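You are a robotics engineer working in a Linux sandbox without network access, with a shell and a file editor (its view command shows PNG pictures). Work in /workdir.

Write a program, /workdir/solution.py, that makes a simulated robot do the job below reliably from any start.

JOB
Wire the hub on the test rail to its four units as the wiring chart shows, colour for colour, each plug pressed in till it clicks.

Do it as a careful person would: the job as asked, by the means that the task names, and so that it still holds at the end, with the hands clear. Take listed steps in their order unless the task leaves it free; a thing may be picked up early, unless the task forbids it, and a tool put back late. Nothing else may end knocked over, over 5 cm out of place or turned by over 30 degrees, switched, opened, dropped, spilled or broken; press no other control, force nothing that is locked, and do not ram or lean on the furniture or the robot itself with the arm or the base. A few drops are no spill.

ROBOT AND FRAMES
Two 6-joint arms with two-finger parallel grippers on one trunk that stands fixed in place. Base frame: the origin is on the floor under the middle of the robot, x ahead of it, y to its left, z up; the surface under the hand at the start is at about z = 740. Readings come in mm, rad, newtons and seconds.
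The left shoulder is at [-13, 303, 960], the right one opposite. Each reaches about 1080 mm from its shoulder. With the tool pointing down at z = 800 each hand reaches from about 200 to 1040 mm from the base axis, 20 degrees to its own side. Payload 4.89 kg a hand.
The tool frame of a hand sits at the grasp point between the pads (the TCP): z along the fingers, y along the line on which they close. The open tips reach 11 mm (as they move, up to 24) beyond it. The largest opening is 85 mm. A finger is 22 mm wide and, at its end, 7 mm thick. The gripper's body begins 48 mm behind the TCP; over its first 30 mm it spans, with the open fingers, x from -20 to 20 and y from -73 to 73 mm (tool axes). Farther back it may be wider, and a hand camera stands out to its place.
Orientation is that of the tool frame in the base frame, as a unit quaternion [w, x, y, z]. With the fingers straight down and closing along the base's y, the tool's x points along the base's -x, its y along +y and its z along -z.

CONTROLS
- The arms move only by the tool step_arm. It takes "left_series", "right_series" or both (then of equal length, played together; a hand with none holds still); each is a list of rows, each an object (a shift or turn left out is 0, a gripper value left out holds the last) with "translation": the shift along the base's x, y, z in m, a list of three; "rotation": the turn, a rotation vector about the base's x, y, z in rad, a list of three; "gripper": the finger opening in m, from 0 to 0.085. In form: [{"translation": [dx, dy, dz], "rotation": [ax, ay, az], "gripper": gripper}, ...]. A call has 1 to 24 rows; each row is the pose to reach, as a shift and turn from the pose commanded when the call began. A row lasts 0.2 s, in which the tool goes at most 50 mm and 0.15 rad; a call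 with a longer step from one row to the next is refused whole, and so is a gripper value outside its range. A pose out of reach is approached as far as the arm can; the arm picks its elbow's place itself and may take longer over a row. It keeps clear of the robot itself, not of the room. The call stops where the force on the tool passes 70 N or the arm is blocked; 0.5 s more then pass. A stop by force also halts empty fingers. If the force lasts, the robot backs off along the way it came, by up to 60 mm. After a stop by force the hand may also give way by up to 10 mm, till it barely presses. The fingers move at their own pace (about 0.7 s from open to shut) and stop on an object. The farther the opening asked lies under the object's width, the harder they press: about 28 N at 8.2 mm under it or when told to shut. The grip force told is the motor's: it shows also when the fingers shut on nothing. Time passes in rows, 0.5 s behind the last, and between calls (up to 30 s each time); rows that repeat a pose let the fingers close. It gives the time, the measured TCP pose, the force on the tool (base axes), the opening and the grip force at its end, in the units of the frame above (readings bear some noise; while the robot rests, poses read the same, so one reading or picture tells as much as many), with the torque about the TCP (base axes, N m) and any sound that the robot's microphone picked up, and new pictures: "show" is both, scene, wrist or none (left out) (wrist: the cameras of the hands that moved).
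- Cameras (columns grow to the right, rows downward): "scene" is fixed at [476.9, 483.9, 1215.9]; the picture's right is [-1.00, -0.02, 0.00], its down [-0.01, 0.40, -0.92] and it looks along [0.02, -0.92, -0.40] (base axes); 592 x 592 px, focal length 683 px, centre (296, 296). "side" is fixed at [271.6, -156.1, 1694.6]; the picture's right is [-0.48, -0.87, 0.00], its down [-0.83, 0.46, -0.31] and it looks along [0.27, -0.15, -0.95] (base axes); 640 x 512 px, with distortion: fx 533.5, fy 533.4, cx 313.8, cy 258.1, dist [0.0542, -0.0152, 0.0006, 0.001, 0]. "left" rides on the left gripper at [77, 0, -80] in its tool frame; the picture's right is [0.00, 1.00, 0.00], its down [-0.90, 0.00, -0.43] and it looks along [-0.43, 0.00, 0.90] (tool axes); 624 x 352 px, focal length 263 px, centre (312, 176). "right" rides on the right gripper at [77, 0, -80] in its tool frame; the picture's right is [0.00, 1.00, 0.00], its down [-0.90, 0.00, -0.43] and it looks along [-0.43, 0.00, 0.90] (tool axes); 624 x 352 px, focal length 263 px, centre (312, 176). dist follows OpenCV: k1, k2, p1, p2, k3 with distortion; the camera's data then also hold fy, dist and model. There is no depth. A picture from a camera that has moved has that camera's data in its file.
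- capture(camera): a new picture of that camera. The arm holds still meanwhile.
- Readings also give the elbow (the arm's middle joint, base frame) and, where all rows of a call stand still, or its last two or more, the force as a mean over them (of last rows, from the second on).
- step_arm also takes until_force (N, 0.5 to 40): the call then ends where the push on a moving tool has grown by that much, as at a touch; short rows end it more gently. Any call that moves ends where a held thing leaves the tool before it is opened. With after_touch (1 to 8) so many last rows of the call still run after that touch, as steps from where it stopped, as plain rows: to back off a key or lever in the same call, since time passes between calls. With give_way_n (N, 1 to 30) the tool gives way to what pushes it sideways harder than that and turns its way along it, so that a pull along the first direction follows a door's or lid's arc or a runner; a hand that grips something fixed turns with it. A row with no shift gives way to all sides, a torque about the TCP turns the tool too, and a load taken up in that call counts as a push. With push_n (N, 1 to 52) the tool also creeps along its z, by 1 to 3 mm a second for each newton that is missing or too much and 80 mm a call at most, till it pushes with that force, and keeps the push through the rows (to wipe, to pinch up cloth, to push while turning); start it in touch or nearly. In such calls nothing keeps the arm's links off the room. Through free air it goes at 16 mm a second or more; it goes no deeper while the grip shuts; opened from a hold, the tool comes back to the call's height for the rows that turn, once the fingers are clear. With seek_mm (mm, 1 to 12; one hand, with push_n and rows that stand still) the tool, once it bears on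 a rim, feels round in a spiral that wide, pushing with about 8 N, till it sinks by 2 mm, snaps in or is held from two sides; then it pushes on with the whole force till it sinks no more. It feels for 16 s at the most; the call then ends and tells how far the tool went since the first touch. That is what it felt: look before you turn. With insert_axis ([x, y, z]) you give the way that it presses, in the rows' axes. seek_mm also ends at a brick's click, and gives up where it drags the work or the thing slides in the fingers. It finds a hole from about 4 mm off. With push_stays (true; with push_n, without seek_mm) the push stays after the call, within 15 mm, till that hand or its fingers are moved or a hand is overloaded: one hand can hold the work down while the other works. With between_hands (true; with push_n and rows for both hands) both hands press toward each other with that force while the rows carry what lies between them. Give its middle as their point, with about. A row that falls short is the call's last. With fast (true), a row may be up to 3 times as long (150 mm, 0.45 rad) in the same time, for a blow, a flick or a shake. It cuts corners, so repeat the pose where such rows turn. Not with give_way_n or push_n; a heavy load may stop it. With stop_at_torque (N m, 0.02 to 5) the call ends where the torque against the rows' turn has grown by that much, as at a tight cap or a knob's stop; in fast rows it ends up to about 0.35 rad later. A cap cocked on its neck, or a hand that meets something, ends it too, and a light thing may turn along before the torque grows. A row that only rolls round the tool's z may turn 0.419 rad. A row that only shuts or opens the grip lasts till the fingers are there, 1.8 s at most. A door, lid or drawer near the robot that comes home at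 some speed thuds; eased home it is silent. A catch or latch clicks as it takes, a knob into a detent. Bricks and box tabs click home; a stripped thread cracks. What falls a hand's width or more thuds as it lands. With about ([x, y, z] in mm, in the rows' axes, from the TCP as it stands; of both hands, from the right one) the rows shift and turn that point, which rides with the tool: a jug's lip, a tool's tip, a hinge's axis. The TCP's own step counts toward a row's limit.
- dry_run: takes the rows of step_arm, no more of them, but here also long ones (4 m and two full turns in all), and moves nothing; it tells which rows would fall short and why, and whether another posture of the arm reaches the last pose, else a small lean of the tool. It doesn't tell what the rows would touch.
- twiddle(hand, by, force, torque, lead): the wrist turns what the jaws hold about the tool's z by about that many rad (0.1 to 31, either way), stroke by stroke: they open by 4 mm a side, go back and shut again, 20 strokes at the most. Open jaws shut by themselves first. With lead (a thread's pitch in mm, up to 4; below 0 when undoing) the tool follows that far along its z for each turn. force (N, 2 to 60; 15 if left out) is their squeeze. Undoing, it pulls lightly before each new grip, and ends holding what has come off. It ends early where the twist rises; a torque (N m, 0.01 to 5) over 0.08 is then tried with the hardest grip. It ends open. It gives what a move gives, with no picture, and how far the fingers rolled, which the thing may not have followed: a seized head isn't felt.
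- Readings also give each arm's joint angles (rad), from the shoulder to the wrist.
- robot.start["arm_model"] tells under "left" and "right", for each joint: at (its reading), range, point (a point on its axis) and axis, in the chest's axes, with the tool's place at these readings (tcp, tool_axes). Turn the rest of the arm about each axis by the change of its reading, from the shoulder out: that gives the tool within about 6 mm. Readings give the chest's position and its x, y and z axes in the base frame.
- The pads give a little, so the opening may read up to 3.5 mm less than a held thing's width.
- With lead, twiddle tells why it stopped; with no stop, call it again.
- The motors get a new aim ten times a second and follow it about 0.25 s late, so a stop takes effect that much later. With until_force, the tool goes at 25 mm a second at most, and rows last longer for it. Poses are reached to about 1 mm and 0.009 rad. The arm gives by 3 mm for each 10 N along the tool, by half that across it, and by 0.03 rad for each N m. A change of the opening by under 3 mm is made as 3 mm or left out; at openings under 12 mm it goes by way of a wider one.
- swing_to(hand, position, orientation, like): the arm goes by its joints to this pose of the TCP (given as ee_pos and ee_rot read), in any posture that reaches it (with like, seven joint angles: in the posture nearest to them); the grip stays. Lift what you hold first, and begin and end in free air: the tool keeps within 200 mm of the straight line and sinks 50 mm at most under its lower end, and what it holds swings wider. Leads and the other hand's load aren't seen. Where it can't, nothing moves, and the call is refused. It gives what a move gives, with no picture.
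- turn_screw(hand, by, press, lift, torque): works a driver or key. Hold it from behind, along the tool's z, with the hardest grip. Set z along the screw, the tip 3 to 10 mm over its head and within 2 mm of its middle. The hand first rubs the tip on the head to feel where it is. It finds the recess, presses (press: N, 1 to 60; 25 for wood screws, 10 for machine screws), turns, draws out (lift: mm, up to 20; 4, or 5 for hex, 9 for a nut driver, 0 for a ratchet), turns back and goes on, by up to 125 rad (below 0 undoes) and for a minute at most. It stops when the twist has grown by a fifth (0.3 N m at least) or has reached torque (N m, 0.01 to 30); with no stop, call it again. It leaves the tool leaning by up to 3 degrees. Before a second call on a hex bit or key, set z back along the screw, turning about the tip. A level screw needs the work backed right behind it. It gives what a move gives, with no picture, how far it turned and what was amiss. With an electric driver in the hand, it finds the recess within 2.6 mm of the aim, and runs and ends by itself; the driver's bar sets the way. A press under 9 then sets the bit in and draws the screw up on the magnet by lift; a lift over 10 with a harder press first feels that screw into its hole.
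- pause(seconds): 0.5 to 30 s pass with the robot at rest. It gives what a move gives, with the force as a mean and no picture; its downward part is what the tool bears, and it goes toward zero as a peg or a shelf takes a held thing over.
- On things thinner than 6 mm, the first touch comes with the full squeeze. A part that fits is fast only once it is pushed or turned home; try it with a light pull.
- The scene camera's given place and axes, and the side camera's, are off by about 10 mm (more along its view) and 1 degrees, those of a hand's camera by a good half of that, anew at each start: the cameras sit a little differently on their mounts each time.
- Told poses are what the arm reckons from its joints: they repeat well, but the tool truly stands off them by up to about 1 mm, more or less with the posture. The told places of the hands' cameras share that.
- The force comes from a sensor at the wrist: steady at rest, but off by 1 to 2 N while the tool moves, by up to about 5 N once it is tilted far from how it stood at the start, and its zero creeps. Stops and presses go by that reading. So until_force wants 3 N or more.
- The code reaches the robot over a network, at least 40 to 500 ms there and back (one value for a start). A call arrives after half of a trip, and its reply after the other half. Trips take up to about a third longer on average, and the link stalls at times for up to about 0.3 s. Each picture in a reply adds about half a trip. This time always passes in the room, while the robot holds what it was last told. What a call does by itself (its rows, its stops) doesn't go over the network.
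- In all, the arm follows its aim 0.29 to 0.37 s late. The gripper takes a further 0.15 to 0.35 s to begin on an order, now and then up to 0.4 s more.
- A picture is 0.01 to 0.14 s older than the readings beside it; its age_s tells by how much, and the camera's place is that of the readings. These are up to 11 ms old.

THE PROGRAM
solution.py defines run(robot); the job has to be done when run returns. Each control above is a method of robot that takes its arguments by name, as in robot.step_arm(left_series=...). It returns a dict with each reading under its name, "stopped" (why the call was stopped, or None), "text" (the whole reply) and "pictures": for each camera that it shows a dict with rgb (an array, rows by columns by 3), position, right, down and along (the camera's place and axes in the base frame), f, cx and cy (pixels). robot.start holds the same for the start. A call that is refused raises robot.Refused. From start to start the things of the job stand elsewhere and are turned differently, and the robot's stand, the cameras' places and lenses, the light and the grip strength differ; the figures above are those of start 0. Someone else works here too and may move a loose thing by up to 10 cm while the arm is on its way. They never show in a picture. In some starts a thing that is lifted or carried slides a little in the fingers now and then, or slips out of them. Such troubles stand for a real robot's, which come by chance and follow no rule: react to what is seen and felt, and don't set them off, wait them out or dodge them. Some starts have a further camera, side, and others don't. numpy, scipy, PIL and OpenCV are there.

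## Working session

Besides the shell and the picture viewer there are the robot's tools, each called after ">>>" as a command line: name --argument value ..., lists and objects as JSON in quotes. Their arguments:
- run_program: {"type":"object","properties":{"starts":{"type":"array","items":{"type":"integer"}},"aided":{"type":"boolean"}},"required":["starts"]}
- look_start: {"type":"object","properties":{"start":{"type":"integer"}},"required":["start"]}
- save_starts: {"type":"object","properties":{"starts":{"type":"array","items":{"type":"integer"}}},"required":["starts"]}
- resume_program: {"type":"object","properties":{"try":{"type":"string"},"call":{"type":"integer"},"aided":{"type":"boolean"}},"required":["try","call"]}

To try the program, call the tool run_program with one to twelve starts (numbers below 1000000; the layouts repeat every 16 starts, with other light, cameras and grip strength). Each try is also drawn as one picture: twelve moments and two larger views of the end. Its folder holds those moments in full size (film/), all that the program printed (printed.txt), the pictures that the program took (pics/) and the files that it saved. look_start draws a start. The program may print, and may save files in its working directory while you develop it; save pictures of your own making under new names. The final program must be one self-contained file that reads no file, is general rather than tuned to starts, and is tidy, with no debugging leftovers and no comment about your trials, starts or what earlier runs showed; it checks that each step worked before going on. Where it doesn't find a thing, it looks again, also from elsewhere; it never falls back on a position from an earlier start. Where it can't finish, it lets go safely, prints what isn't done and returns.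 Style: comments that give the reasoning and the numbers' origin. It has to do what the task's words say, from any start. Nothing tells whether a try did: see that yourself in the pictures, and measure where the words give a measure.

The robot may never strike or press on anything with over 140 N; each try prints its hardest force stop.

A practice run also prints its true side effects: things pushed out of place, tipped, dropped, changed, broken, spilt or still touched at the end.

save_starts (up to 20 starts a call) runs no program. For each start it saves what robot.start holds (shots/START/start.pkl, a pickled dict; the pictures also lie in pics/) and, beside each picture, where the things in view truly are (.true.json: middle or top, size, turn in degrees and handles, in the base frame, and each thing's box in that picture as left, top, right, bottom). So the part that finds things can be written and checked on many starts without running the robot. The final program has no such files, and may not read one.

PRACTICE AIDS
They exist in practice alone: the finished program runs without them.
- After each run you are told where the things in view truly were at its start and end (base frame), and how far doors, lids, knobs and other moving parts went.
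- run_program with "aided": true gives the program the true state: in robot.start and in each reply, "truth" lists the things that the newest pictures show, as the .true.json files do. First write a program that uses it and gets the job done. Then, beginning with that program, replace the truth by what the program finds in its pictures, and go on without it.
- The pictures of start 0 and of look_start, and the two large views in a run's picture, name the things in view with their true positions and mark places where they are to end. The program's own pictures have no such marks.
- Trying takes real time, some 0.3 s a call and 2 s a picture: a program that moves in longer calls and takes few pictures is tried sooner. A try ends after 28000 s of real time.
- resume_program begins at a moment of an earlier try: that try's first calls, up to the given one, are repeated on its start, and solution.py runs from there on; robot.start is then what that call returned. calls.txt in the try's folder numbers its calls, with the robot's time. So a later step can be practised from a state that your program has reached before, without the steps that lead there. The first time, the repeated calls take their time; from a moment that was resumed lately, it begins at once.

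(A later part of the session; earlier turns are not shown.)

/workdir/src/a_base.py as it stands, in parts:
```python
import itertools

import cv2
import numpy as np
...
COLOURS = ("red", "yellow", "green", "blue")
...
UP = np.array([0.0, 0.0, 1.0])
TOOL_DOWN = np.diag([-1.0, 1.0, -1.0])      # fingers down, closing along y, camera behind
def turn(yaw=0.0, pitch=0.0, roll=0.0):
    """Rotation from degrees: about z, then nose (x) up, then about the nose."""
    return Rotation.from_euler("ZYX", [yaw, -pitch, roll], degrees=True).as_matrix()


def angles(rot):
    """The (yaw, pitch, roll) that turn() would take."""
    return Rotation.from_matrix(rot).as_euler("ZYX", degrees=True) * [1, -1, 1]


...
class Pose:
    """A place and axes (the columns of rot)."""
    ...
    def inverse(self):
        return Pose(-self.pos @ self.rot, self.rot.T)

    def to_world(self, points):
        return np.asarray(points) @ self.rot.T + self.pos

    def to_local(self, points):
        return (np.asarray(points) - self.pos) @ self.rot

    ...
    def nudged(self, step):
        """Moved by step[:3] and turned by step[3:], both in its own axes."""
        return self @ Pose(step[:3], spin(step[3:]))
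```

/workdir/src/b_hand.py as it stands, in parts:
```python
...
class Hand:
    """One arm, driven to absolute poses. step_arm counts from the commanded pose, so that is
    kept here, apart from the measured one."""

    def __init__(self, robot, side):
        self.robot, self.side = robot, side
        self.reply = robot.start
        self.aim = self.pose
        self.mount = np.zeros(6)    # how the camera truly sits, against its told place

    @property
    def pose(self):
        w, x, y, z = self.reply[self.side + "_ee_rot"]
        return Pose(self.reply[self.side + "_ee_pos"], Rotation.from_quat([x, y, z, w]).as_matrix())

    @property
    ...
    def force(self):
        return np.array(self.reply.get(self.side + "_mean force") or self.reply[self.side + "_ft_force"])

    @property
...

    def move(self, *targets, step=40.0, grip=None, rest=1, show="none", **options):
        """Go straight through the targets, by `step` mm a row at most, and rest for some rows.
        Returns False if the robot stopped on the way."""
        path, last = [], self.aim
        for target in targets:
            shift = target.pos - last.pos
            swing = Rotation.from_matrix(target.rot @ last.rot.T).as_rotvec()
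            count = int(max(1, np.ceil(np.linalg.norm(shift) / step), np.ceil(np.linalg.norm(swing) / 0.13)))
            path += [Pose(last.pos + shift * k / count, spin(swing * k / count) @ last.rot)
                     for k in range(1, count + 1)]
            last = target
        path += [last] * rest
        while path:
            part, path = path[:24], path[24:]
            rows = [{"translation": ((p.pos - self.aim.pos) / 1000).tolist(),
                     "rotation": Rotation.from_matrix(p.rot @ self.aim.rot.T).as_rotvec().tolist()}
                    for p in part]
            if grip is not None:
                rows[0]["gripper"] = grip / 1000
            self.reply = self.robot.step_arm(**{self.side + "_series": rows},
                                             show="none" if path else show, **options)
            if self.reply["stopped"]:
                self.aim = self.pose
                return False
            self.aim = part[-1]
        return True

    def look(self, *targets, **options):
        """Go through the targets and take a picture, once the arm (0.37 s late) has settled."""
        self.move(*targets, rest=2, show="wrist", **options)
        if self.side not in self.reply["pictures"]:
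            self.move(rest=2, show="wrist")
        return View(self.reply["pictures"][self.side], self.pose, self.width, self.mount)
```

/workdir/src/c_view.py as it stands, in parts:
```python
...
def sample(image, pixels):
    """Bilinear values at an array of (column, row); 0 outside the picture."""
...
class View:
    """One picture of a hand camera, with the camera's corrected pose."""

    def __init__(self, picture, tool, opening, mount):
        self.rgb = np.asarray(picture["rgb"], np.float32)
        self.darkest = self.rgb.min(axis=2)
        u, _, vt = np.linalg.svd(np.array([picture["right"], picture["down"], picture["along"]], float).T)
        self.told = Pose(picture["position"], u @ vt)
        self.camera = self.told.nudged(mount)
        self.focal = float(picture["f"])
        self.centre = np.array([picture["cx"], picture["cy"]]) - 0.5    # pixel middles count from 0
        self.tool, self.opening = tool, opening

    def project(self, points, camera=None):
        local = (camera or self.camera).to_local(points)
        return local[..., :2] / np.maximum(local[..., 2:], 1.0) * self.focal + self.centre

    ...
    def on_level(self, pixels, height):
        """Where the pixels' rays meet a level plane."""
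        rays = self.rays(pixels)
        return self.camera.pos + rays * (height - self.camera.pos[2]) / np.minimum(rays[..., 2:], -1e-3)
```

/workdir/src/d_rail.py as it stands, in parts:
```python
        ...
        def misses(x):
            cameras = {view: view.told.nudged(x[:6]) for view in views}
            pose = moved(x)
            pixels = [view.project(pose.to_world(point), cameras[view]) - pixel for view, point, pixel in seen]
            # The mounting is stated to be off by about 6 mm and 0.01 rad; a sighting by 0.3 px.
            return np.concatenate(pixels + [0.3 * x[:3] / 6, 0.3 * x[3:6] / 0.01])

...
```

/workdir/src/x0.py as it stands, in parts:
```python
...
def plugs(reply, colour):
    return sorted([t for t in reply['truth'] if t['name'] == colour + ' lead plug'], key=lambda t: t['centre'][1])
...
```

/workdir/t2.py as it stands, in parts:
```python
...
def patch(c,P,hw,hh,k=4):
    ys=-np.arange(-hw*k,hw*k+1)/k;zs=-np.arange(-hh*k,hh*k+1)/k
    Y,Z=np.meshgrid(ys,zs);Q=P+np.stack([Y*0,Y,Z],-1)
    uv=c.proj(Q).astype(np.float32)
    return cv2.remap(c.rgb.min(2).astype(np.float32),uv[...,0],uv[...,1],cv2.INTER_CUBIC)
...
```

View /workdir/v/a.png

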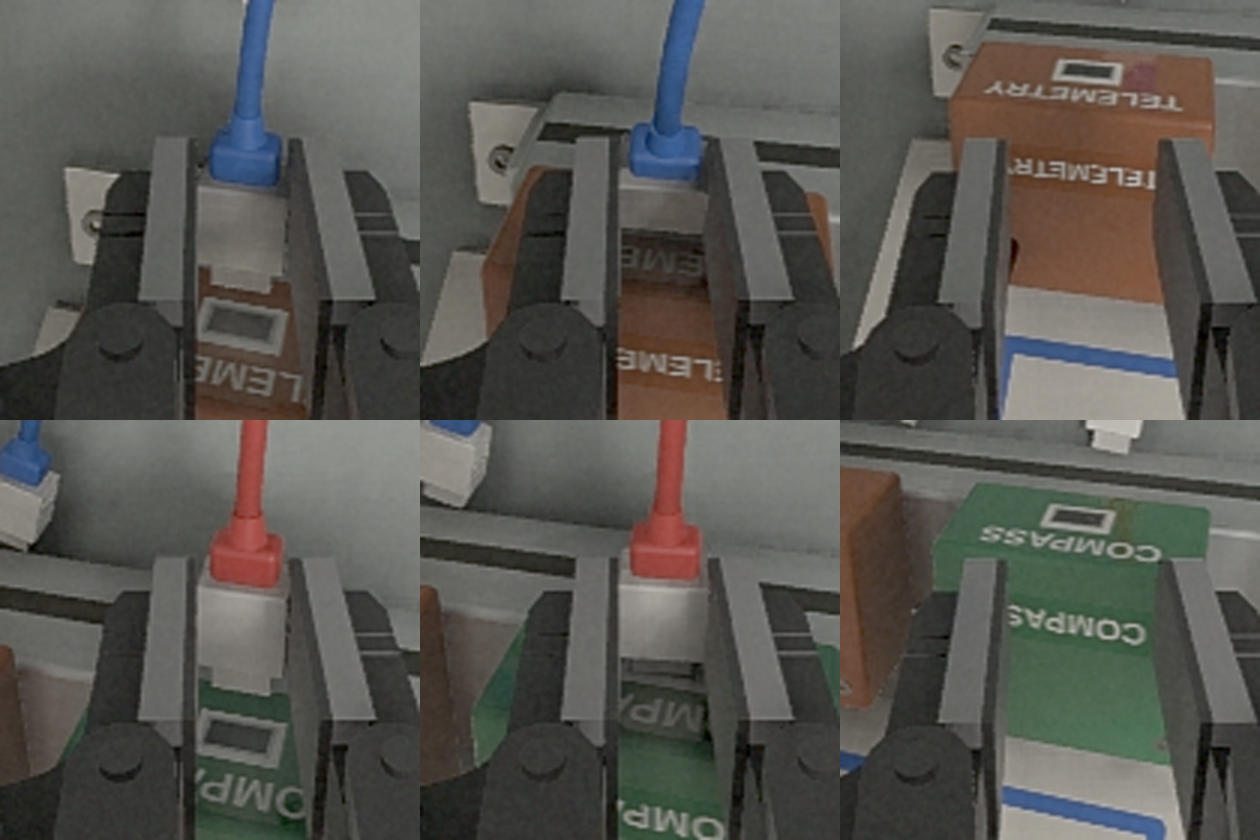

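```bash
cd /workdir
python - <<'E'
s=open('src/b_hand.py').read()
s=s.replace('''    """One arm, driven to absolute poses. step_arm counts from the commanded pose, so that is
    kept here, apart from the measured one."""
''','''    """One arm, driven to absolute poses in a frame of our choice. step_arm counts from the
    commanded pose, so that is kept here, apart from the measured one."""
''')
s=s.replace('''        self.reply = robot.start
        self.aim = self.pose
''','''        self.reply = robot.start
        self.frame = Pose(np.zeros(3), np.eye(3))
        self.aim = self.pose
''')
s=s.replace('''        return Pose(self.reply[self.side + "_ee_pos"], Rotation.from_quat([x, y, z, w]).as_matrix())
''','''        rot = Rotation.from_quat([x, y, z, w]).as_matrix()
        return self.frame.inverse() @ Pose(self.reply[self.side + "_ee_pos"], rot)
''')
s=s.replace('''        return np.array(self.reply.get(self.side + "_mean force") or self.reply[self.side + "_ft_force"])
''','''        reading = self.reply.get(self.side + "_mean force") or self.reply[self.side + "_ft_force"]
        return np.array(reading) @ self.frame.rot
''')
s=s.replace('''    def move(self,''','''    def work_in(self, frame):
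        self.aim = frame.inverse() @ self.frame @ self.aim
        self.frame = frame

    def move(self,''')
s=s.replace('''            rows = [{"translation": ((p.pos - self.aim.pos) / 1000).tolist(),
                     "rotation": Rotation.from_matrix(p.rot @ self.aim.rot.T).as_rotvec().tolist()}
                    for p in part]''','''            rows = [{"translation": (self.frame.rot @ (p.pos - self.aim.pos) / 1000).tolist(),
                     "rotation": (self.frame.rot @ swing_between(self.aim, p)).tolist()} for p in part]''')
s=s.replace("swing = Rotation.from_matrix(target.rot @ last.rot.T).as_rotvec()","swing = swing_between(last, target)")
s=s.replace('''View(self.reply["pictures"][self.side], self.pose, self.width, self.mount)''','''View(self.reply["pictures"][self.side], self.frame, self.mount, self.pose, self.width)''')
open('src/b_hand.py','w').write(s)
s=open('src/a_base.py').read()
s+='''

def swing_between(first, second):
    """The rotation vector that turns one pose into the other."""
    return Rotation.from_matrix(second.rot @ first.rot.T).as_rotvec()
'''
open('src/a_base.py','w').write(s)
s=open('src/c_view.py').read()
s=s.replace("def __init__(self, picture, tool, opening, mount):","def __init__(self, picture, frame, mount, tool, opening):")
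s=s.replace('self.told = Pose(picture["position"], u @ vt)','self.told = frame.inverse() @ Pose(picture["position"], u @ vt)')
open('src/c_view.py','w').write(s)
s=open('src/a_base.py').read()
s=s.replace("import itertools\n","import itertools\nfrom functools import cached_property\n")
open('src/a_base.py','w').write(s)
E
cat > src/e_leads.py <<'E'


# ---------------------------------------------------------------------------------------------
# Finding cables and plugs. From here on all places are in the rail's frame.
# ---------------------------------------------------------------------------------------------

# The leads' colours as multiples of the bench's, which takes out the light and the colour cast.
PAINT = {"red": (1.12, 0.33, 0.31), "yellow": (1.30, 1.00, 0.33),
         "green": (0.34, 0.85, 0.46), "blue": (0.34, 0.56, 1.13)}
WHITE = (1.58, 1.47, 1.48)
WORK_AREA = np.array([[-385.0, -325.0], [6.0, 312.0]])      # the free bench before the rail

# A plug, from its body's middle, x toward the nose: (from x, to x, half width, half height) of
# the cable's sleeve, the coloured boot, the white body and the white nose.
PLUG_PARTS = np.array([[-20.5, -14.5, 2.6, 2.6], [-14.5, -8.0, 5.35, 3.9],
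                       [-8.0, 8.0, 7.4, 5.0], [8.0, 15.0, 5.0, 3.0]])
TIP = 24.0      # the nearly shut fingertips' reach beyond the TCP


def box_corners(low, high):
    return np.array(list(itertools.product(*zip(low, high))), float)


PLUG_CORNERS = np.concatenate([box_corners((a, -y, -z), (b, y, z)) for a, b, y, z in PLUG_PARTS])


def gripper_tiers(opening):
    """The gripper as tiers that widen upward: (height above the tips, half x, half y)."""
    half = opening / 2
    return [(0, 11, half + 7.5), (18, 13.5, half + 12), (30, 13.5, half + 18),
            (39, 20, half + 32), (55, 20, half + 47), (88, 40, 62)]


def chroma(rgb):
    """A colour's departure from grey, whatever its brightness (damped in the dark)."""
    rgb = np.asarray(rgb, np.float32)
    mean = rgb.mean(axis=-1, keepdims=True)
    return (rgb - mean) / (mean + 0.08)


class Look:
    """A view with maps (0 to 1) of where it shows each lead's colour and a plug's white."""

    def __init__(self, view):
        self.view, self.project = view, view.project
        self.eye = view.camera.pos
        height, width = view.darkest.shape
        pixels = np.stack(np.meshgrid(np.arange(width), np.arange(height)), -1)
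        # The units (from 38 mm up) and the chart have the leads' colours too, and the gripper
        # hides what is behind it: these pixels tell nothing.
        self.telling = np.float32(view.on_level(pixels, 38)[..., 0] < -1)
        tiers = gripper_tiers(view.opening)
        for (low, x, y), (high, _, _) in zip(tiers[:-1], tiers[1:]):
            outline = view.project(view.tool.to_world(box_corners((-x, -y, TIP - high), (x, y, TIP - low))))
            cv2.fillConvexPoly(self.telling, cv2.convexHull(np.int32(outline)), 0)
        ground = view.on_level(pixels, 0)[..., :2]
        on_bench = (self.telling > 0) & np.all((ground > WORK_AREA[0]) & (ground < WORK_AREA[1]), -1)
        if on_bench.sum() < 2000:
            on_bench[:height // 3] = True
        self.light = view.rgb / np.median(view.rgb[on_bench], axis=0).astype(np.float32)

    @cached_property
    def tints(self):
        seen = chroma(cv2.GaussianBlur(self.light, (0, 0), 0.6))
        strength = np.linalg.norm(seen, axis=-1) + 1e-6
        maps = {}
        for colour, paint in PAINT.items():
            full = chroma(paint)
            hue_match = seen @ full / (strength * np.linalg.norm(full))
            # Red and yellow, the nearest pair, are 45 degrees of hue apart: cut off at about 20.
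            maps[colour] = np.clip(strength / np.linalg.norm(full), 0, 1) * np.clip((hue_match - 0.9) / 0.06, 0, 1)
        return maps

    @cached_property
    def white(self):
        """Brighter, in all channels, than the bench nearby (the arm casts wide shadows)."""
        darkest = self.light.min(axis=-1)
        nearby = cv2.medianBlur(np.uint8(np.clip(np.where(self.telling > 0, darkest, 1) * 100, 0, 255)), 61)
        return np.float32(np.clip((darkest * 100 / np.maximum(nearby, 40) - 1.05) / 0.25, 0, 1))


def votes(looks, maps, points):
    """The sum of the maps at these points over the looks that show them, and how many do."""
    total, count = 0, 0
    for look, values in zip(looks, maps):
        both = sample(np.dstack([values * look.telling, look.telling]), look.project(points))
        total, count = total + both[..., 0], count + both[..., 1]
    return total, count


def thinned(points, cell):
    return points[np.unique(np.round(points / cell), axis=0, return_index=True)[1]]


def find_cable(looks, colour):
    """Points of a lead: each pixel of its colour is set at the height where the looks agree."""
    heights = np.arange(2.0, 100.0, 1.5)
    maps = [cv2.GaussianBlur(look.tints[colour], (0, 0), 0.8) for look in looks]
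    found = [np.zeros((0, 3))]
    for look, tint in zip(looks, maps):
        crest = (tint * look.telling > 0.45) & (tint > 0.9 * cv2.dilate(tint, np.ones((3, 3))))
        pixels = np.argwhere(crest)[:, ::-1]
        if len(pixels):
            points = np.stack([look.view.on_level(pixels, height) for height in heights], 1)
            total, count = votes(looks, maps, points)
            inside = np.all((points[..., :2] > WORK_AREA[0]) & (points[..., :2] < WORK_AREA[1]), -1)
            # Few looks agree by chance more easily than many, hence the 0.6.
            agreement = np.where(inside & (count > 2.5), total / (count + 0.6), 0) - 0.0005 * heights
            best = points[np.arange(len(points)), agreement.argmax(axis=1)]
            found.append(best[agreement.max(axis=1) > 0.45])
    points = np.concatenate(found)
    if len(points):
        points = points[cKDTree(points).query_ball_point(points, 3.5, return_length=True) >= 6]
    return thinned(points, 2.0)


def plug_likeness(looks, colour, positions, rots):
    """How much the looks show a plug of this colour at each of the poses, from 0 to 1."""
    def mean(maps, spots):
        total, count = votes(looks, maps, positions[:, None] + np.einsum("nij,kj->nki", rots, np.float32(spots)))
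        return (total / (count + 0.2)).mean(axis=1)

    tints, whites = [look.tints[colour] for look in looks], [look.white for look in looks]
    boot = mean(tints, [(-12, -3.2, 1), (-12, 3.2, 1), (-12, 0, 1), (-17.5, 0, 0), (-22, 0, 0)])
    body = mean(whites, [(x, y, 3.5) for x in (-3, 4) for y in (-3.5, 3.5)] + [(11.5, 0, 2)])
    beside = mean(tints, [(-20, -7, 0), (-20, 7, 0), (0, 0, 3)])
    return np.sqrt(boot * body) * (1 - 0.5 * beside)


def find_plugs(looks, colour, cable):
    """Rough poses of likely plugs, as (likeness, pose): each cable point is tried as a boot."""
    boots = thinned(cable, 2.5)
    if len(boots):
        ring = np.array([turn(yaw)[:, 0] * 11 + 2 * UP for yaw in range(0, 360, 20)])
        total, count = votes(looks, [look.white for look in looks], boots[:, None] + ring)
        boots = boots[(total / (count + 0.2)).max(axis=1) > 0.25]
    if not len(boots):
        return []
    turns = np.array([turn(yaw, pitch) for yaw in range(0, 360, 10) for pitch in (-45, -20, 0, 20)])
    rots = np.tile(turns, (len(boots), 1, 1))
    positions = np.repeat(boots, len(turns), axis=0) + 11.5 * rots[:, :, 0]
    likeness = plug_likeness(looks, colour, positions, rots) * (positions[:, 2] > 2) - 0.1 * abs(rots[:, 2, 0])
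    found = []
    while len(found) < 4 and likeness.max() > 0.3:
        best = likeness.argmax()
        found.append((float(likeness[best]), Pose(positions[best], rots[best])))
        likeness[np.linalg.norm(positions - positions[best], axis=1) < 11] = 0
    return found
E
cat > off.py <<'E'
import pickle, time, glob
for f in sorted(glob.glob('/workdir/src/[a-p]_*.py')): exec(compile(open(f).read(), f, 'exec'))
def view_of(r, rail, mount):
    w,x,y,z=r['right_ee_rot']
    tool=rail.inverse()@Pose(r['right_ee_pos'],Rotation.from_quat([x,y,z,w]).as_matrix())
    return View(r['pictures']['right'],rail,mount,tool,r['right_grip_width'])
def load(s):
    log,p,r,m=pickle.load(open(f'runs/010_start{s}/out2.pkl','rb'))
    rail=Pose(p,r)
    return log,rail,m
def truth(log,rail):
    T={}
    for l in log:
        for t in l.get('truth',[]):
            if 'lead plug' in t['name']: T[(t['name'].split()[0],tuple(t['centre']))]=(t['name'].split()[0],rail.to_local(t['centre']),t['yaw']+90,t['tilt'],t['foot_top_z'])
    return list(T.values())
E
cat > t5.py <<'E'
exec(open('off.py').read())
for s in (11,19,25,28):
    log,rail,m=load(s)
    t=time.time()
    looks=[Look(view_of(r,rail,m)) for r in log[7:13]]
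    T=truth(log[7:13],rail)
    img=np.full((400*2,650*2,3),255,np.uint8)
    for c in COLOURS:
        cab=find_cable(looks,c)
        t1=time.time()
        P=find_plugs(looks,c,cab)
        print(s,c,len(cab),'z',np.percentile(cab[:,2],[5,50,95,100]).round(1),end=' | ')
        for l,p in P:
            tt=min([x for x in T if x[0]==c],key=lambda x:np.linalg.norm(x[1]-p.pos))
            print(round(l,2),(p.pos-tt[1]).round(),round(angles(p.rot)[0]-tt[2]),round(angles(p.rot)[1]),end='; ')
        print()
    print(time.time()-t)
E
python t5.py
```

```text
11 red 452 z [2.  2.  6.5 9.5] | 0.88 [ 3. -0. -1.] -4 0; 0.85 [ 1. -1. -1.] -4 0; 0.67 [-2.  2.  9.] 6 20; 0.57 [ 1. -6.  9.] -24 20; 
11 yellow 408 z [ 2.  2.  8. 11.] | 0.94 [-1.  2.  1.] 5 0; 0.94 [-0.  2.  1.] 5 0; 0.64 [ 1. -6.  9.] -25 20; 0.64 [ 0. -7.  9.] -25 20; 
11 green 342 z [ 2.   3.5  8.  11. ] | 0.91 [ 2. -2.  1.] -6 0; 0.9 [2. 2. 1.] 4 0; 0.78 [-2.  6.  8.] 14 20; 0.57 [-2.  9.  9.] 34 20; 
11 blue 522 z [2.  2.  6.5 9.5] | 0.94 [ 1. -2. -1.] -5 0; 0.93 [ 2. -2. -1.] -5 0; 0.76 [-0.  5.  8.] 15 20; 0.75 [-3.  4.  8.] 15 20; 
1.2732901573181152
19 red 619 z [ 2.   3.5  8.  11. ] | 0.89 [-3. -0.  1.] -6 0; 0.87 [-0.  3.  1.] 4 0; 0.55 [-6. -5.  8.] -26 20; 0.54 [-0. 10.  5.] 34 20; 
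19 yellow 368 z [ 2.   5.   9.5 12.5] | 0.94 [-3. -0. -1.] -2 0; 0.92 [-1. -1.  1.] -2 0; 0.63 [-5. -6. 11.] -22 20; 0.56 [-5.  9. -3.] 28 -20; 
19 green 560 z [ 2.   3.5  8.  12.5] | 0.93 [ 0. -1. -1.] -4 0; 0.92 [-0. -1. -1.] -4 0; 0.79 [-4.  4.  8.] 6 20; 0.77 [-2.  7.  8.] 16 20; 
19 blue 685 z [ 2.   3.5  9.5 14. ] | 0.91 [-1.  1.  1.] 4 0; 0.89 [ 0.  4. -1.] 4 0; 0.81 [-4. -5.  6.] -16 20; 0.68 [-7. -3.  9.] -6 20; 
1.2032606601715088
25 red 622 z [ 2.  5.  8. 11.] | 0.9 [ 1. -3. -1.] -5 0; 0.89 [ 1. -1.  2.] -3 0; 0.67 [2. 6. 6.] 25 20; 0.51 [-4. -3.  9.] -15 20; 
25 yellow 519 z [ 2.   3.5  9.5 11. ] | 0.93 [1. 0. 2.] 4 0; 0.92 [1. 1. 2.] 4 0; 0.51 [ 0. -8.  9.] -36 20; 0.5 [ 3. -9.  7.] -26 20; 
25 green 471 z [ 2.   3.5  8.  11. ] | 0.9 [-1.  2. -1.] 9 0; 0.87 [-3.  0.  0.] 9 0; 0.75 [-5.  7. 10.] 19 20; 0.57 [ 4. -8. -1.] -21 0; 
25 blue 633 z [ 2.   3.5  8.  11. ] | 0.91 [-2. -1.  2.] 3 0; 0.91 [-1.  0.  0.] 2 0; 0.57 [-6.  2. 10.] 22 20; 0.52 [ 4. -5.  9.] -18 20; 
1.1299092769622803
28 red 550 z [ 2.   3.5  8.  12.5] | 0.89 [-0.  0.  2.] 0 0; 0.87 [-0.  1.  4.] 0 0; 0.46 [-3. -9. -1.] -30 0; 0.46 [-4. 11.  8.] 60 20; 
28 yellow 424 z [ 2.   3.5  9.5 12.5] | 0.93 [-1. -2.  1.] -4 0; 0.9 [ 2. -1.  2.] 0 0; 0.59 [-10.  -1.  -1.] 10 0; 0.54 [-3.  1. 12.] 20 20; 
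28 green 592 z [ 2.   3.5  8.  11. ] | 0.93 [ 1.  1. -1.] 3 0; 0.91 [0. 3. 1.] 3 0; 0.89 [-54.  10.   1.] 183 0; 0.61 [-3.  9.  6.] 33 20; 
28 blue 564 z [ 2.   3.5  8.  11. ] | 0.92 [-0. -1.  2.] 0 0; 0.9 [-2.  0.  1.] 0 0; 0.57 [-2. -5. 11.] -20 20; 0.47 [-4.  6. 11.] 30 20; 
1.3373210430145264
```

```bash
cd /workdir && sed -i 's/axis=1) < 11\] = 0/axis=1) < 14] = 0/' src/e_leads.py && cat > src/f_fit.py <<'E'


# ---------------------------------------------------------------------------------------------
# A plug's exact pose, by drawing it over the pictures till the drawing fits
# ---------------------------------------------------------------------------------------------

def draw_plug(view, poses, pixels):
    """For each pose, the share of each pixel that each of the plug's 12 near faces covers."""
    eye = poses[0].to_local(view.camera.pos)
    quads, facing = [], []
    for part, (back, front, half_y, half_z) in enumerate(PLUG_PARTS):
        middle, half = np.array([(back + front) / 2, 0, 0]), np.array([(front - back) / 2, half_y, half_z])
        # The sleeve is round: a box that is turned to face the camera has the same outline.
        axes = turn(roll=np.degrees(np.arctan2(-eye[1], eye[2]))) if part == 0 else np.eye(3)
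        toward = (eye - middle) @ axes
        for axis in range(3):
            corners = np.roll([[1, -1, -1], [1, 1, -1], [1, 1, 1], [1, -1, 1]], axis, axis=1) * half
            corners[:, axis] *= 1 if toward[axis] > 0 else -1
            quads.append(corners @ axes.T + middle)
            facing.append(abs(toward[axis]) > half[axis])
    quads = np.float32([view.project(pose.to_world(quads)) for pose in poses])
    sides = np.roll(quads, -1, axis=2) - quads
    inward = sides[..., ::-1] * np.float32([1, -1]) / (np.linalg.norm(sides, axis=-1, keepdims=True) + 1e-6)
    inward *= np.sign(np.sum(inward * (quads.mean(axis=2, keepdims=True) - quads), -1, keepdims=True))
    depth = inward @ np.float32(pixels.T) - np.sum(inward * quads, -1, keepdims=True)
    edge = np.tanh(depth / 0.95) / 2        # an edge is blurred over about two pixels
    faces = np.maximum(edge[:, :, 0] + edge[:, :, 2], 0) * np.maximum(edge[:, :, 1] + edge[:, :, 3], 0)
    faces = (faces * np.float32(facing)[:, None]).reshape(len(poses), 4, 3, -1)
    # The parts stand in a row, so those nearer to the camera along it hide the others.
    free = np.ones((len(poses), 1, len(pixels)), np.float32)
    for part in np.argsort(np.maximum(PLUG_PARTS[:, 0] - eye[0], eye[0] - PLUG_PARTS[:, 1])):
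        cover = np.minimum(faces[:, part].sum(axis=1, keepdims=True), 1)
        faces[:, part] *= free
        free = free * (1 - cover)
    return faces.reshape(len(poses), 12, -1).transpose(0, 2, 1)


class Patch:
    """The pixels round a plug in one look. They are explained by flat faces of free colour over
    a background that is smooth on a coarse grid, so shade and clutter do little harm."""

    def __init__(self, look, colour, pose):
        self.view = look.view
        per_mm = look.view.focal / np.linalg.norm(pose.pos - look.eye)
        mask = np.zeros(look.telling.shape, np.uint8)
        cv2.fillConvexPoly(mask, cv2.convexHull(np.int32(look.project(pose.to_world(PLUG_CORNERS)))), 1)
        margin = round(3 + 3 * per_mm)
        mask = cv2.dilate(mask, cv2.getStructuringElement(cv2.MORPH_ELLIPSE, (2 * margin + 1,) * 2))
        self.pixels = np.argwhere(mask)[:, ::-1]
        self.values = look.light[mask > 0]
        cell = self.pixels / (3.0 + 2 * per_mm)
        knots = np.unique(np.concatenate([np.floor(cell) + d for d in itertools.product((0, 1), (0, 1))]), axis=0)
        self.smooth = np.float32(np.prod(np.maximum(1 - abs(cell[:, None] - knots), 0), axis=-1))
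        # Faces that hardly show keep their usual colour, and so does the background.
        self.usual = np.float32([PAINT[colour]] * 6 + [WHITE] * 6 + [(1, 1, 1)] * len(knots)) * 0.85
        self.hold = np.float32([1.0] * 12 + [0.05] * len(knots))

    def equations(self, poses):
        """The misfit at poses[0] and its least-squares equations for steps to the other poses."""
        faces = draw_plug(self.view, poses, self.pixels)
        free = 1 - faces.sum(axis=2, keepdims=True)
        basis = np.hstack([faces[0], free[0] * self.smooth])
        weight = np.ones((len(basis), 1), np.float32)
        for _ in range(2):
            normal = np.linalg.inv((basis * weight).T @ basis + np.diag(self.hold))
            colours = normal @ ((basis * weight).T @ self.values + self.hold[:, None] * self.usual)
            rest = self.values - basis @ colours
            outlier = np.sum(rest ** 2, axis=1, keepdims=True) / 0.3 ** 2
            weight = np.float32(1 / (1 + outlier))
        misfit = 0.3 ** 2 * np.log1p(outlier).sum() + np.sum(self.hold[:, None] * (colours - self.usual) ** 2)
        slopes = (faces[1:] - faces[0]) @ colours[:12] + (free[1:] - free[0]) * (self.smooth @ colours[12:])
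        slopes -= basis @ (normal @ ((basis * weight).T @ slopes))      # what the colours can't take up
        slopes = (slopes * np.sqrt(weight)).reshape(len(slopes), -1)
        return misfit, slopes @ slopes.T, slopes @ (rest * np.sqrt(weight)).ravel()


def fit_plug(looks, colour, starts, expected, spread):
    """The pose that fits best, from any of the starts. It is drawn to `expected`, which is good
    to `spread` (mm and rad, in the plug's axes). Returns the pose and its misfit."""
    patches = [Patch(look, colour, expected) for look in looks]
    probe = np.array([0.1, 0.1, 0.1, 0.01, 0.01, 0.01])
    pull = 0.15 * (probe / spread) ** 2     # 0.15 is about the misfit that noise and shading add
    results = []
    for pose in starts:
        for _ in range(12):
            poses = [pose] + [pose.nudged(step) for step in np.diag(probe)]
            misfit, matrix, gradient = map(sum, zip(*(patch.equations(poses) for patch in patches)))
            off = pose.inverse() @ expected
            off = np.concatenate([off.pos, Rotation.from_matrix(off.rot).as_rotvec()]) / probe
            step = np.linalg.solve(matrix + np.diag(pull + 1e-4), gradient + pull * off)
            pose = pose.nudged(step * probe * min(1.4, 20 / (abs(step).max() + 1e-9)))
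            if abs(step).max() < 0.3:
                break
        results.append((misfit + pull @ off ** 2, pose))
    misfit, pose = min(results, key=lambda result: result[0])
    return pose, misfit
E
cat > t6.py <<'E'
exec(open('off.py').read())
import sys
for s in (11,19,25,28):
    log,rail,m=load(s)
    t=time.time()
    looks=[Look(view_of(r,rail,m)) for r in log[7:13]]
    T=truth(log[7:13],rail)
    for c in COLOURS:
        cab=find_cable(looks,c)
        P=find_plugs(looks,c,cab)
        print(s,c,end=' | ')
        for l,p in P:
            if l<0.6: continue
            tt=min([x for x in T if x[0]==c],key=lambda x:np.linalg.norm(x[1]-p.pos))
            good=[k for k in looks if sample(k.telling,k.project(p.to_world(PLUG_CORNERS))).mean()>0.7]
            good=sorted(good,key=lambda k:np.linalg.norm(k.eye-p.pos))[:4]
            out=[fit_plug(good,c,[p@Pose([0,0,0],turn(roll=r))],p,np.array([5,5,5,3,.5,.5])) for r in (0,45,-45,90)]
            q=min(out,key=lambda o:o[1])[0]
            print(round(l,2),len(good),(q.pos-tt[1]).round(1),(angles(q.rot)-[tt[2],90-tt[3],0]).round(),[round(float(o[1])) for o in out],round(plug_likeness(looks,c,q.pos[None],q.rot[None])[0],2),end='; ')
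        print()
    print(time.time()-t)
E
python t6.py
```

```text
11 red | 0.88 3 [ 1.3  0.3 -0.3] [ 1.  1. -1.] [43, 97, 70, 66] 0.88; 0.85 3 [ 1.7  0.4 -0.5] [ 0.  1. -0.] [49, 125, 86, 70] 0.85; 
11 yellow | 0.94 4 [1.  0.4 0.5] [-1.  0. -1.] [59, 59, 118, 131] 0.95; 0.94 4 [1.1 0.3 0.4] [-1. -1.  1.] [64, 64, 97, 98] 0.94; 
11 green | 0.91 4 [1.3 0.4 0.2] [ 0.  1. -3.] [35, 56, 35, 71] 0.92; 0.9 3 [1.4 0.5 0.3] [ 0.  1. -2.] [21, 25, 53, 44] 0.91; 0.67 4 [1.1 6.9 2.2] [19.  1. 41.] [165, 123, 130, 144] 0.69; 
11 blue | 0.94 4 [ 0.7  0.1 -0.1] [ 0.  1. -2.] [45, 84, 45, 89] 0.94; 0.93 4 [ 1.1  0.  -0.2] [ 0.  1. -1.] [48, 101, 47, 88] 0.94; 0.61 4 [-4.8 15.7 13. ] [44. 29.  6.] [138, 145, 169, 159] 0.41; 
8.283463954925537
19 red | 0.89 4 [-1.7  1.4 -0.5] [-0.  0. -0.] [73, 124, 73, 130] 0.91; 0.87 4 [-1.1  1.1 -0.4] [-0.  0. -0.] [79, 79, 131, 135] 0.88; 
19 yellow | 0.94 4 [-1.2  0.4 -0.1] [-0. -0. -0.] [103, 206, 103, 147] 0.94; 0.92 4 [-0.6  1.3 -0.4] [-0. -0.  0.] [94, 221, 94, 135] 0.93; 
19 green | 0.93 4 [-1.4  1.1 -0.2] [-0. -0. -2.] [66, 98, 66, 101] 0.93; 0.92 3 [-1.3  1.3 -0.5] [ 0.  0. -1.] [50, 67, 50, 84] 0.92; 0.66 3 [-0.7  3.8  0.7] [  11.    5. -103.] [117, 86, 82, 120] 0.59; 0.61 4 [-1.   7.2  5.2] [16.  9. 64.] [161, 135, 163, 121] 0.71; 
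19 blue | 0.91 3 [-1.8  1.1 -0.5] [-1.  1. -2.] [71, 71, 102, 106] 0.91; 0.89 3 [-1.9  1.3 -0.8] [-1.  1. -1.] [78, 78, 122, 129] 0.91; 0.75 3 [-2.1  1.2 -0.6] [-1.  0. -0.] [86, 143, 120, 129] 0.91; 0.64 4 [-129.6  -37.8    0.6] [113. -12.  77.] [232, 216, 262, 219] 0.53; 
8.273807048797607
25 red | 0.9 4 [ 0.5 -0.1  0.2] [-0.  1.  0.] [60, 113, 60, 120] 0.9; 0.89 3 [-0.1 -0.2  0.5] [-1. -4.  0.] [45, 91, 97, 95] 0.9; 0.62 4 [1.8 3.9 4.9] [17. 16. 67.] [183, 158, 193, 127] 0.7; 
25 yellow | 0.93 4 [1.  0.2 0.1] [-1.  1. -1.] [77, 77, 107, 107] 0.94; 0.92 4 [ 1.   0.5 -0. ] [-1.  1. -0.] [83, 83, 119, 119] 0.93; 
25 green | 0.9 3 [1.  0.2 0.1] [-0.  0.  2.] [35, 34, 43, 60] 0.91; 0.87 2 [ 0.9 -0.4 -0.7] [ 1.  1. -2.] [24, 24, 34, 38] 0.9; 
25 blue | 0.91 4 [ 0.2 -0.2 -0.1] [-1.  0. -1.] [74, 74, 109, 116] 0.92; 0.91 3 [1.1 0.2 0. ] [-1.  1. -1.] [54, 54, 75, 87] 0.92; 
6.836607456207275
28 red | 0.89 4 [-0.   0.2  0.5] [-1.  0. -1.] [55, 127, 118, 136] 0.91; 0.87 4 [ 0.2 -0.1  0.6] [-0.  1. -1.] [66, 133, 129, 127] 0.92; 
28 yellow | 0.93 4 [0.1 0.2 0.5] [-0.  0.  1.] [85, 275, 128, 123] 0.93; 0.9 4 [-0.5  0.1  0.4] [-1.  0.  1.] [74, 163, 137, 112] 0.94; 
28 green | 0.93 3 [-0.4  0.2  0.7] [-0.  1. -1.] [35, 78, 80, 78] 0.93; 0.91 4 [-0.5  0.6  0.7] [-0.  1. -1.] [46, 46, 117, 92] 0.93; 0.89 4 [-55.2  10.6  -2.8] [184.  11.  90.] [163, 213, 181, 161] 0.45; 
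28 blue | 0.92 4 [ 0.2 -0.2  0.4] [-0.  1.  1.] [67, 142, 110, 109] 0.93; 0.9 4 [-0.5  0.   0.4] [ 0.  1. -0.] [59, 138, 110, 91] 0.94; 
6.805347681045532
```

```bash
cd /workdir && cat > t7.py <<'E'
exec(open('off.py').read())
e0=np.load('e0.npy'); rail=Pose([686.6,-269.7,740.1],np.eye(3))
tiles=[]
for run,idx in (('011',[(0,'blue'),(1,'blue'),(2,'blue'),(6,'yellow'),(7,'yellow'),(8,'yellow')]),('012',[(0,'blue'),(1,'blue'),(2,'blue'),(3,'blue'),(5,'red'),(6,'red'),(7,'red'),(8,'red')])):
    log=pickle.load(open(f'runs/{run}_start0/out.pkl','rb'))
    for i,c in idx:
        v=view_of(log[i],rail,e0); k=Look(v)
        exp=v.tool@Pose([-5,0,22],TOOL_DOWN@turn(roll=10))
        t=time.time()
        starts=[exp.nudged([x,0,0,0,p,0]) for x in (-3,3) for p in (-.3,0,.3)]
        q,mis=fit_plug([k],c,starts,exp,np.array([3,1,2,.2,.3,.1]))
        h=v.tool.inverse()@q
        tt=min([x for x in truth([log[i]],rail) if x[0]==c],key=lambda x:np.linalg.norm(x[1]-q.pos))
        print(run,i,c,h.pos.round(2),angles(TOOL_DOWN@h.rot).round(1),'world',angles(q.rot).round(1),(q.pos-tt[1]).round(1),tt[2:4],round(float(mis)),round(time.time()-t,1))
        im=(255*(v.rgb/255.)**0.6).astype(np.uint8)[170:290,262:362]
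        im=cv2.resize(im,None,fx=3,fy=3,interpolation=cv2.INTER_CUBIC)
        P=(v.project(q.to_world(PLUG_CORNERS))-[262,170]+.5)*3-.5
        for b in range(1,4):
            for a_,b_ in ((1,3),(3,7),(7,5),(5,1),(0,1),(2,3),(0,2)):
                cv2.line(im,tuple(np.int32(P[b*8+a_]*16)),tuple(np.int32(P[b*8+b_]*16)),(255,0,255),1,cv2.LINE_AA,4)
        tiles.append(im)
tiles=[tiles[i] for i in (0,2,3,5,8,9,12,13)]
cv2.imwrite('v/a.png',np.vstack([np.hstack(tiles[:4]),np.hstack(tiles[4:])])[...,::-1])
E
python t7.py
```

```text
011 0 blue [-6.25  0.39 25.3 ] [-0.3  0.2 14.5] world [-15.1   0.3  -0.6] [-0.2 -0.4 -1.6] (-15.0, 90) 71 0.7
011 1 blue [-6.64  0.27 25.64] [ 0.  -0.  14.4] world [-14.9  -0.   -0.7] [ 0.1 -1.  -1.5] (-15.0, 90) 77 0.8
011 2 blue [-6.58 -0.12 25.71] [-0.2  0.  13.5] world [-15.1   0.1  -1.6] [ 0.2 -1.4 -1.8] (-15.0, 90) 75 0.8
011 6 yellow [-9.82 -0.23 25.94] [  0.7 -13.7   8.7] world [ -5.4 -13.8  -3.8] [ 4.3 -1.2 -2.9] (-3.0, 90) 71 0.8
011 7 yellow [-7.57 -0.32 26.76] [-0.5  1.8  9.8] world [-3.3  1.6 -2.4] [ 2.8 -1.5 -4.1] (-3.0, 90) 69 0.8
011 8 yellow [-7.48  0.06 26.71] [-0.9  2.1  8.3] world [-3.5  2.  -3.9] [ 2.1 -1.  -3.8] (-3.0, 90) 65 0.7
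012 0 blue [-6.32 -0.32 25.01] [-0.3  0.9 12.4] world [-15.1   0.8  -1.7] [ 0.9 -1.3 -2. ] (-15.0, 90) 74 0.7
012 1 blue [-7.37 -0.21 26.3 ] [-0.5  1.1  7.9] world [-15.3   1.1  -6.1] [ 1.2 -1.4 -3.4] (-15.0, 90) 76 0.7
012 2 blue [-6.34  0.43 25.29] [-0.6  0.6 15. ] world [-0.5  0.6  1. ] [ 0.7 -1.1 -2.2] (0.0, 90) 84 0.6
012 3 blue [-8.16 -1.35 22.34] [  4.9 -21.3   4.3] world [  1.  -22.4  -6.1] [ 5.8 -1.4  3.5] (-1.0, 63) 85 0.9
012 5 red [-4.8  -0.55 25.6 ] [  1.3 -19.    9.3] world [ -3.7 -18.   -5.8] [ 2.7 -1.3 -2.3] (0.0, 90) 93 0.9
012 6 red [-2.48  0.13 25.52] [ 0.2  0.7 14.4] world [0.2 1.5 0.1] [ 1.3 -1.2 -2.4] (0.0, 90) 112 0.9
012 7 red [-3.35 -0.55 22.33] [  3.  -15.7  11.5] world [ -1.1 -15.1  -3.3] [ 1.7 -0.9  1. ] (0.0, 90) 101 1.0
012 8 red [-10.03   0.13  17.59] [8.6 2.  6.3] world [ 8.3 -0.7 -7.5] [9.3 1.1 6.3] (-1.0, 84) 98 0.8
```

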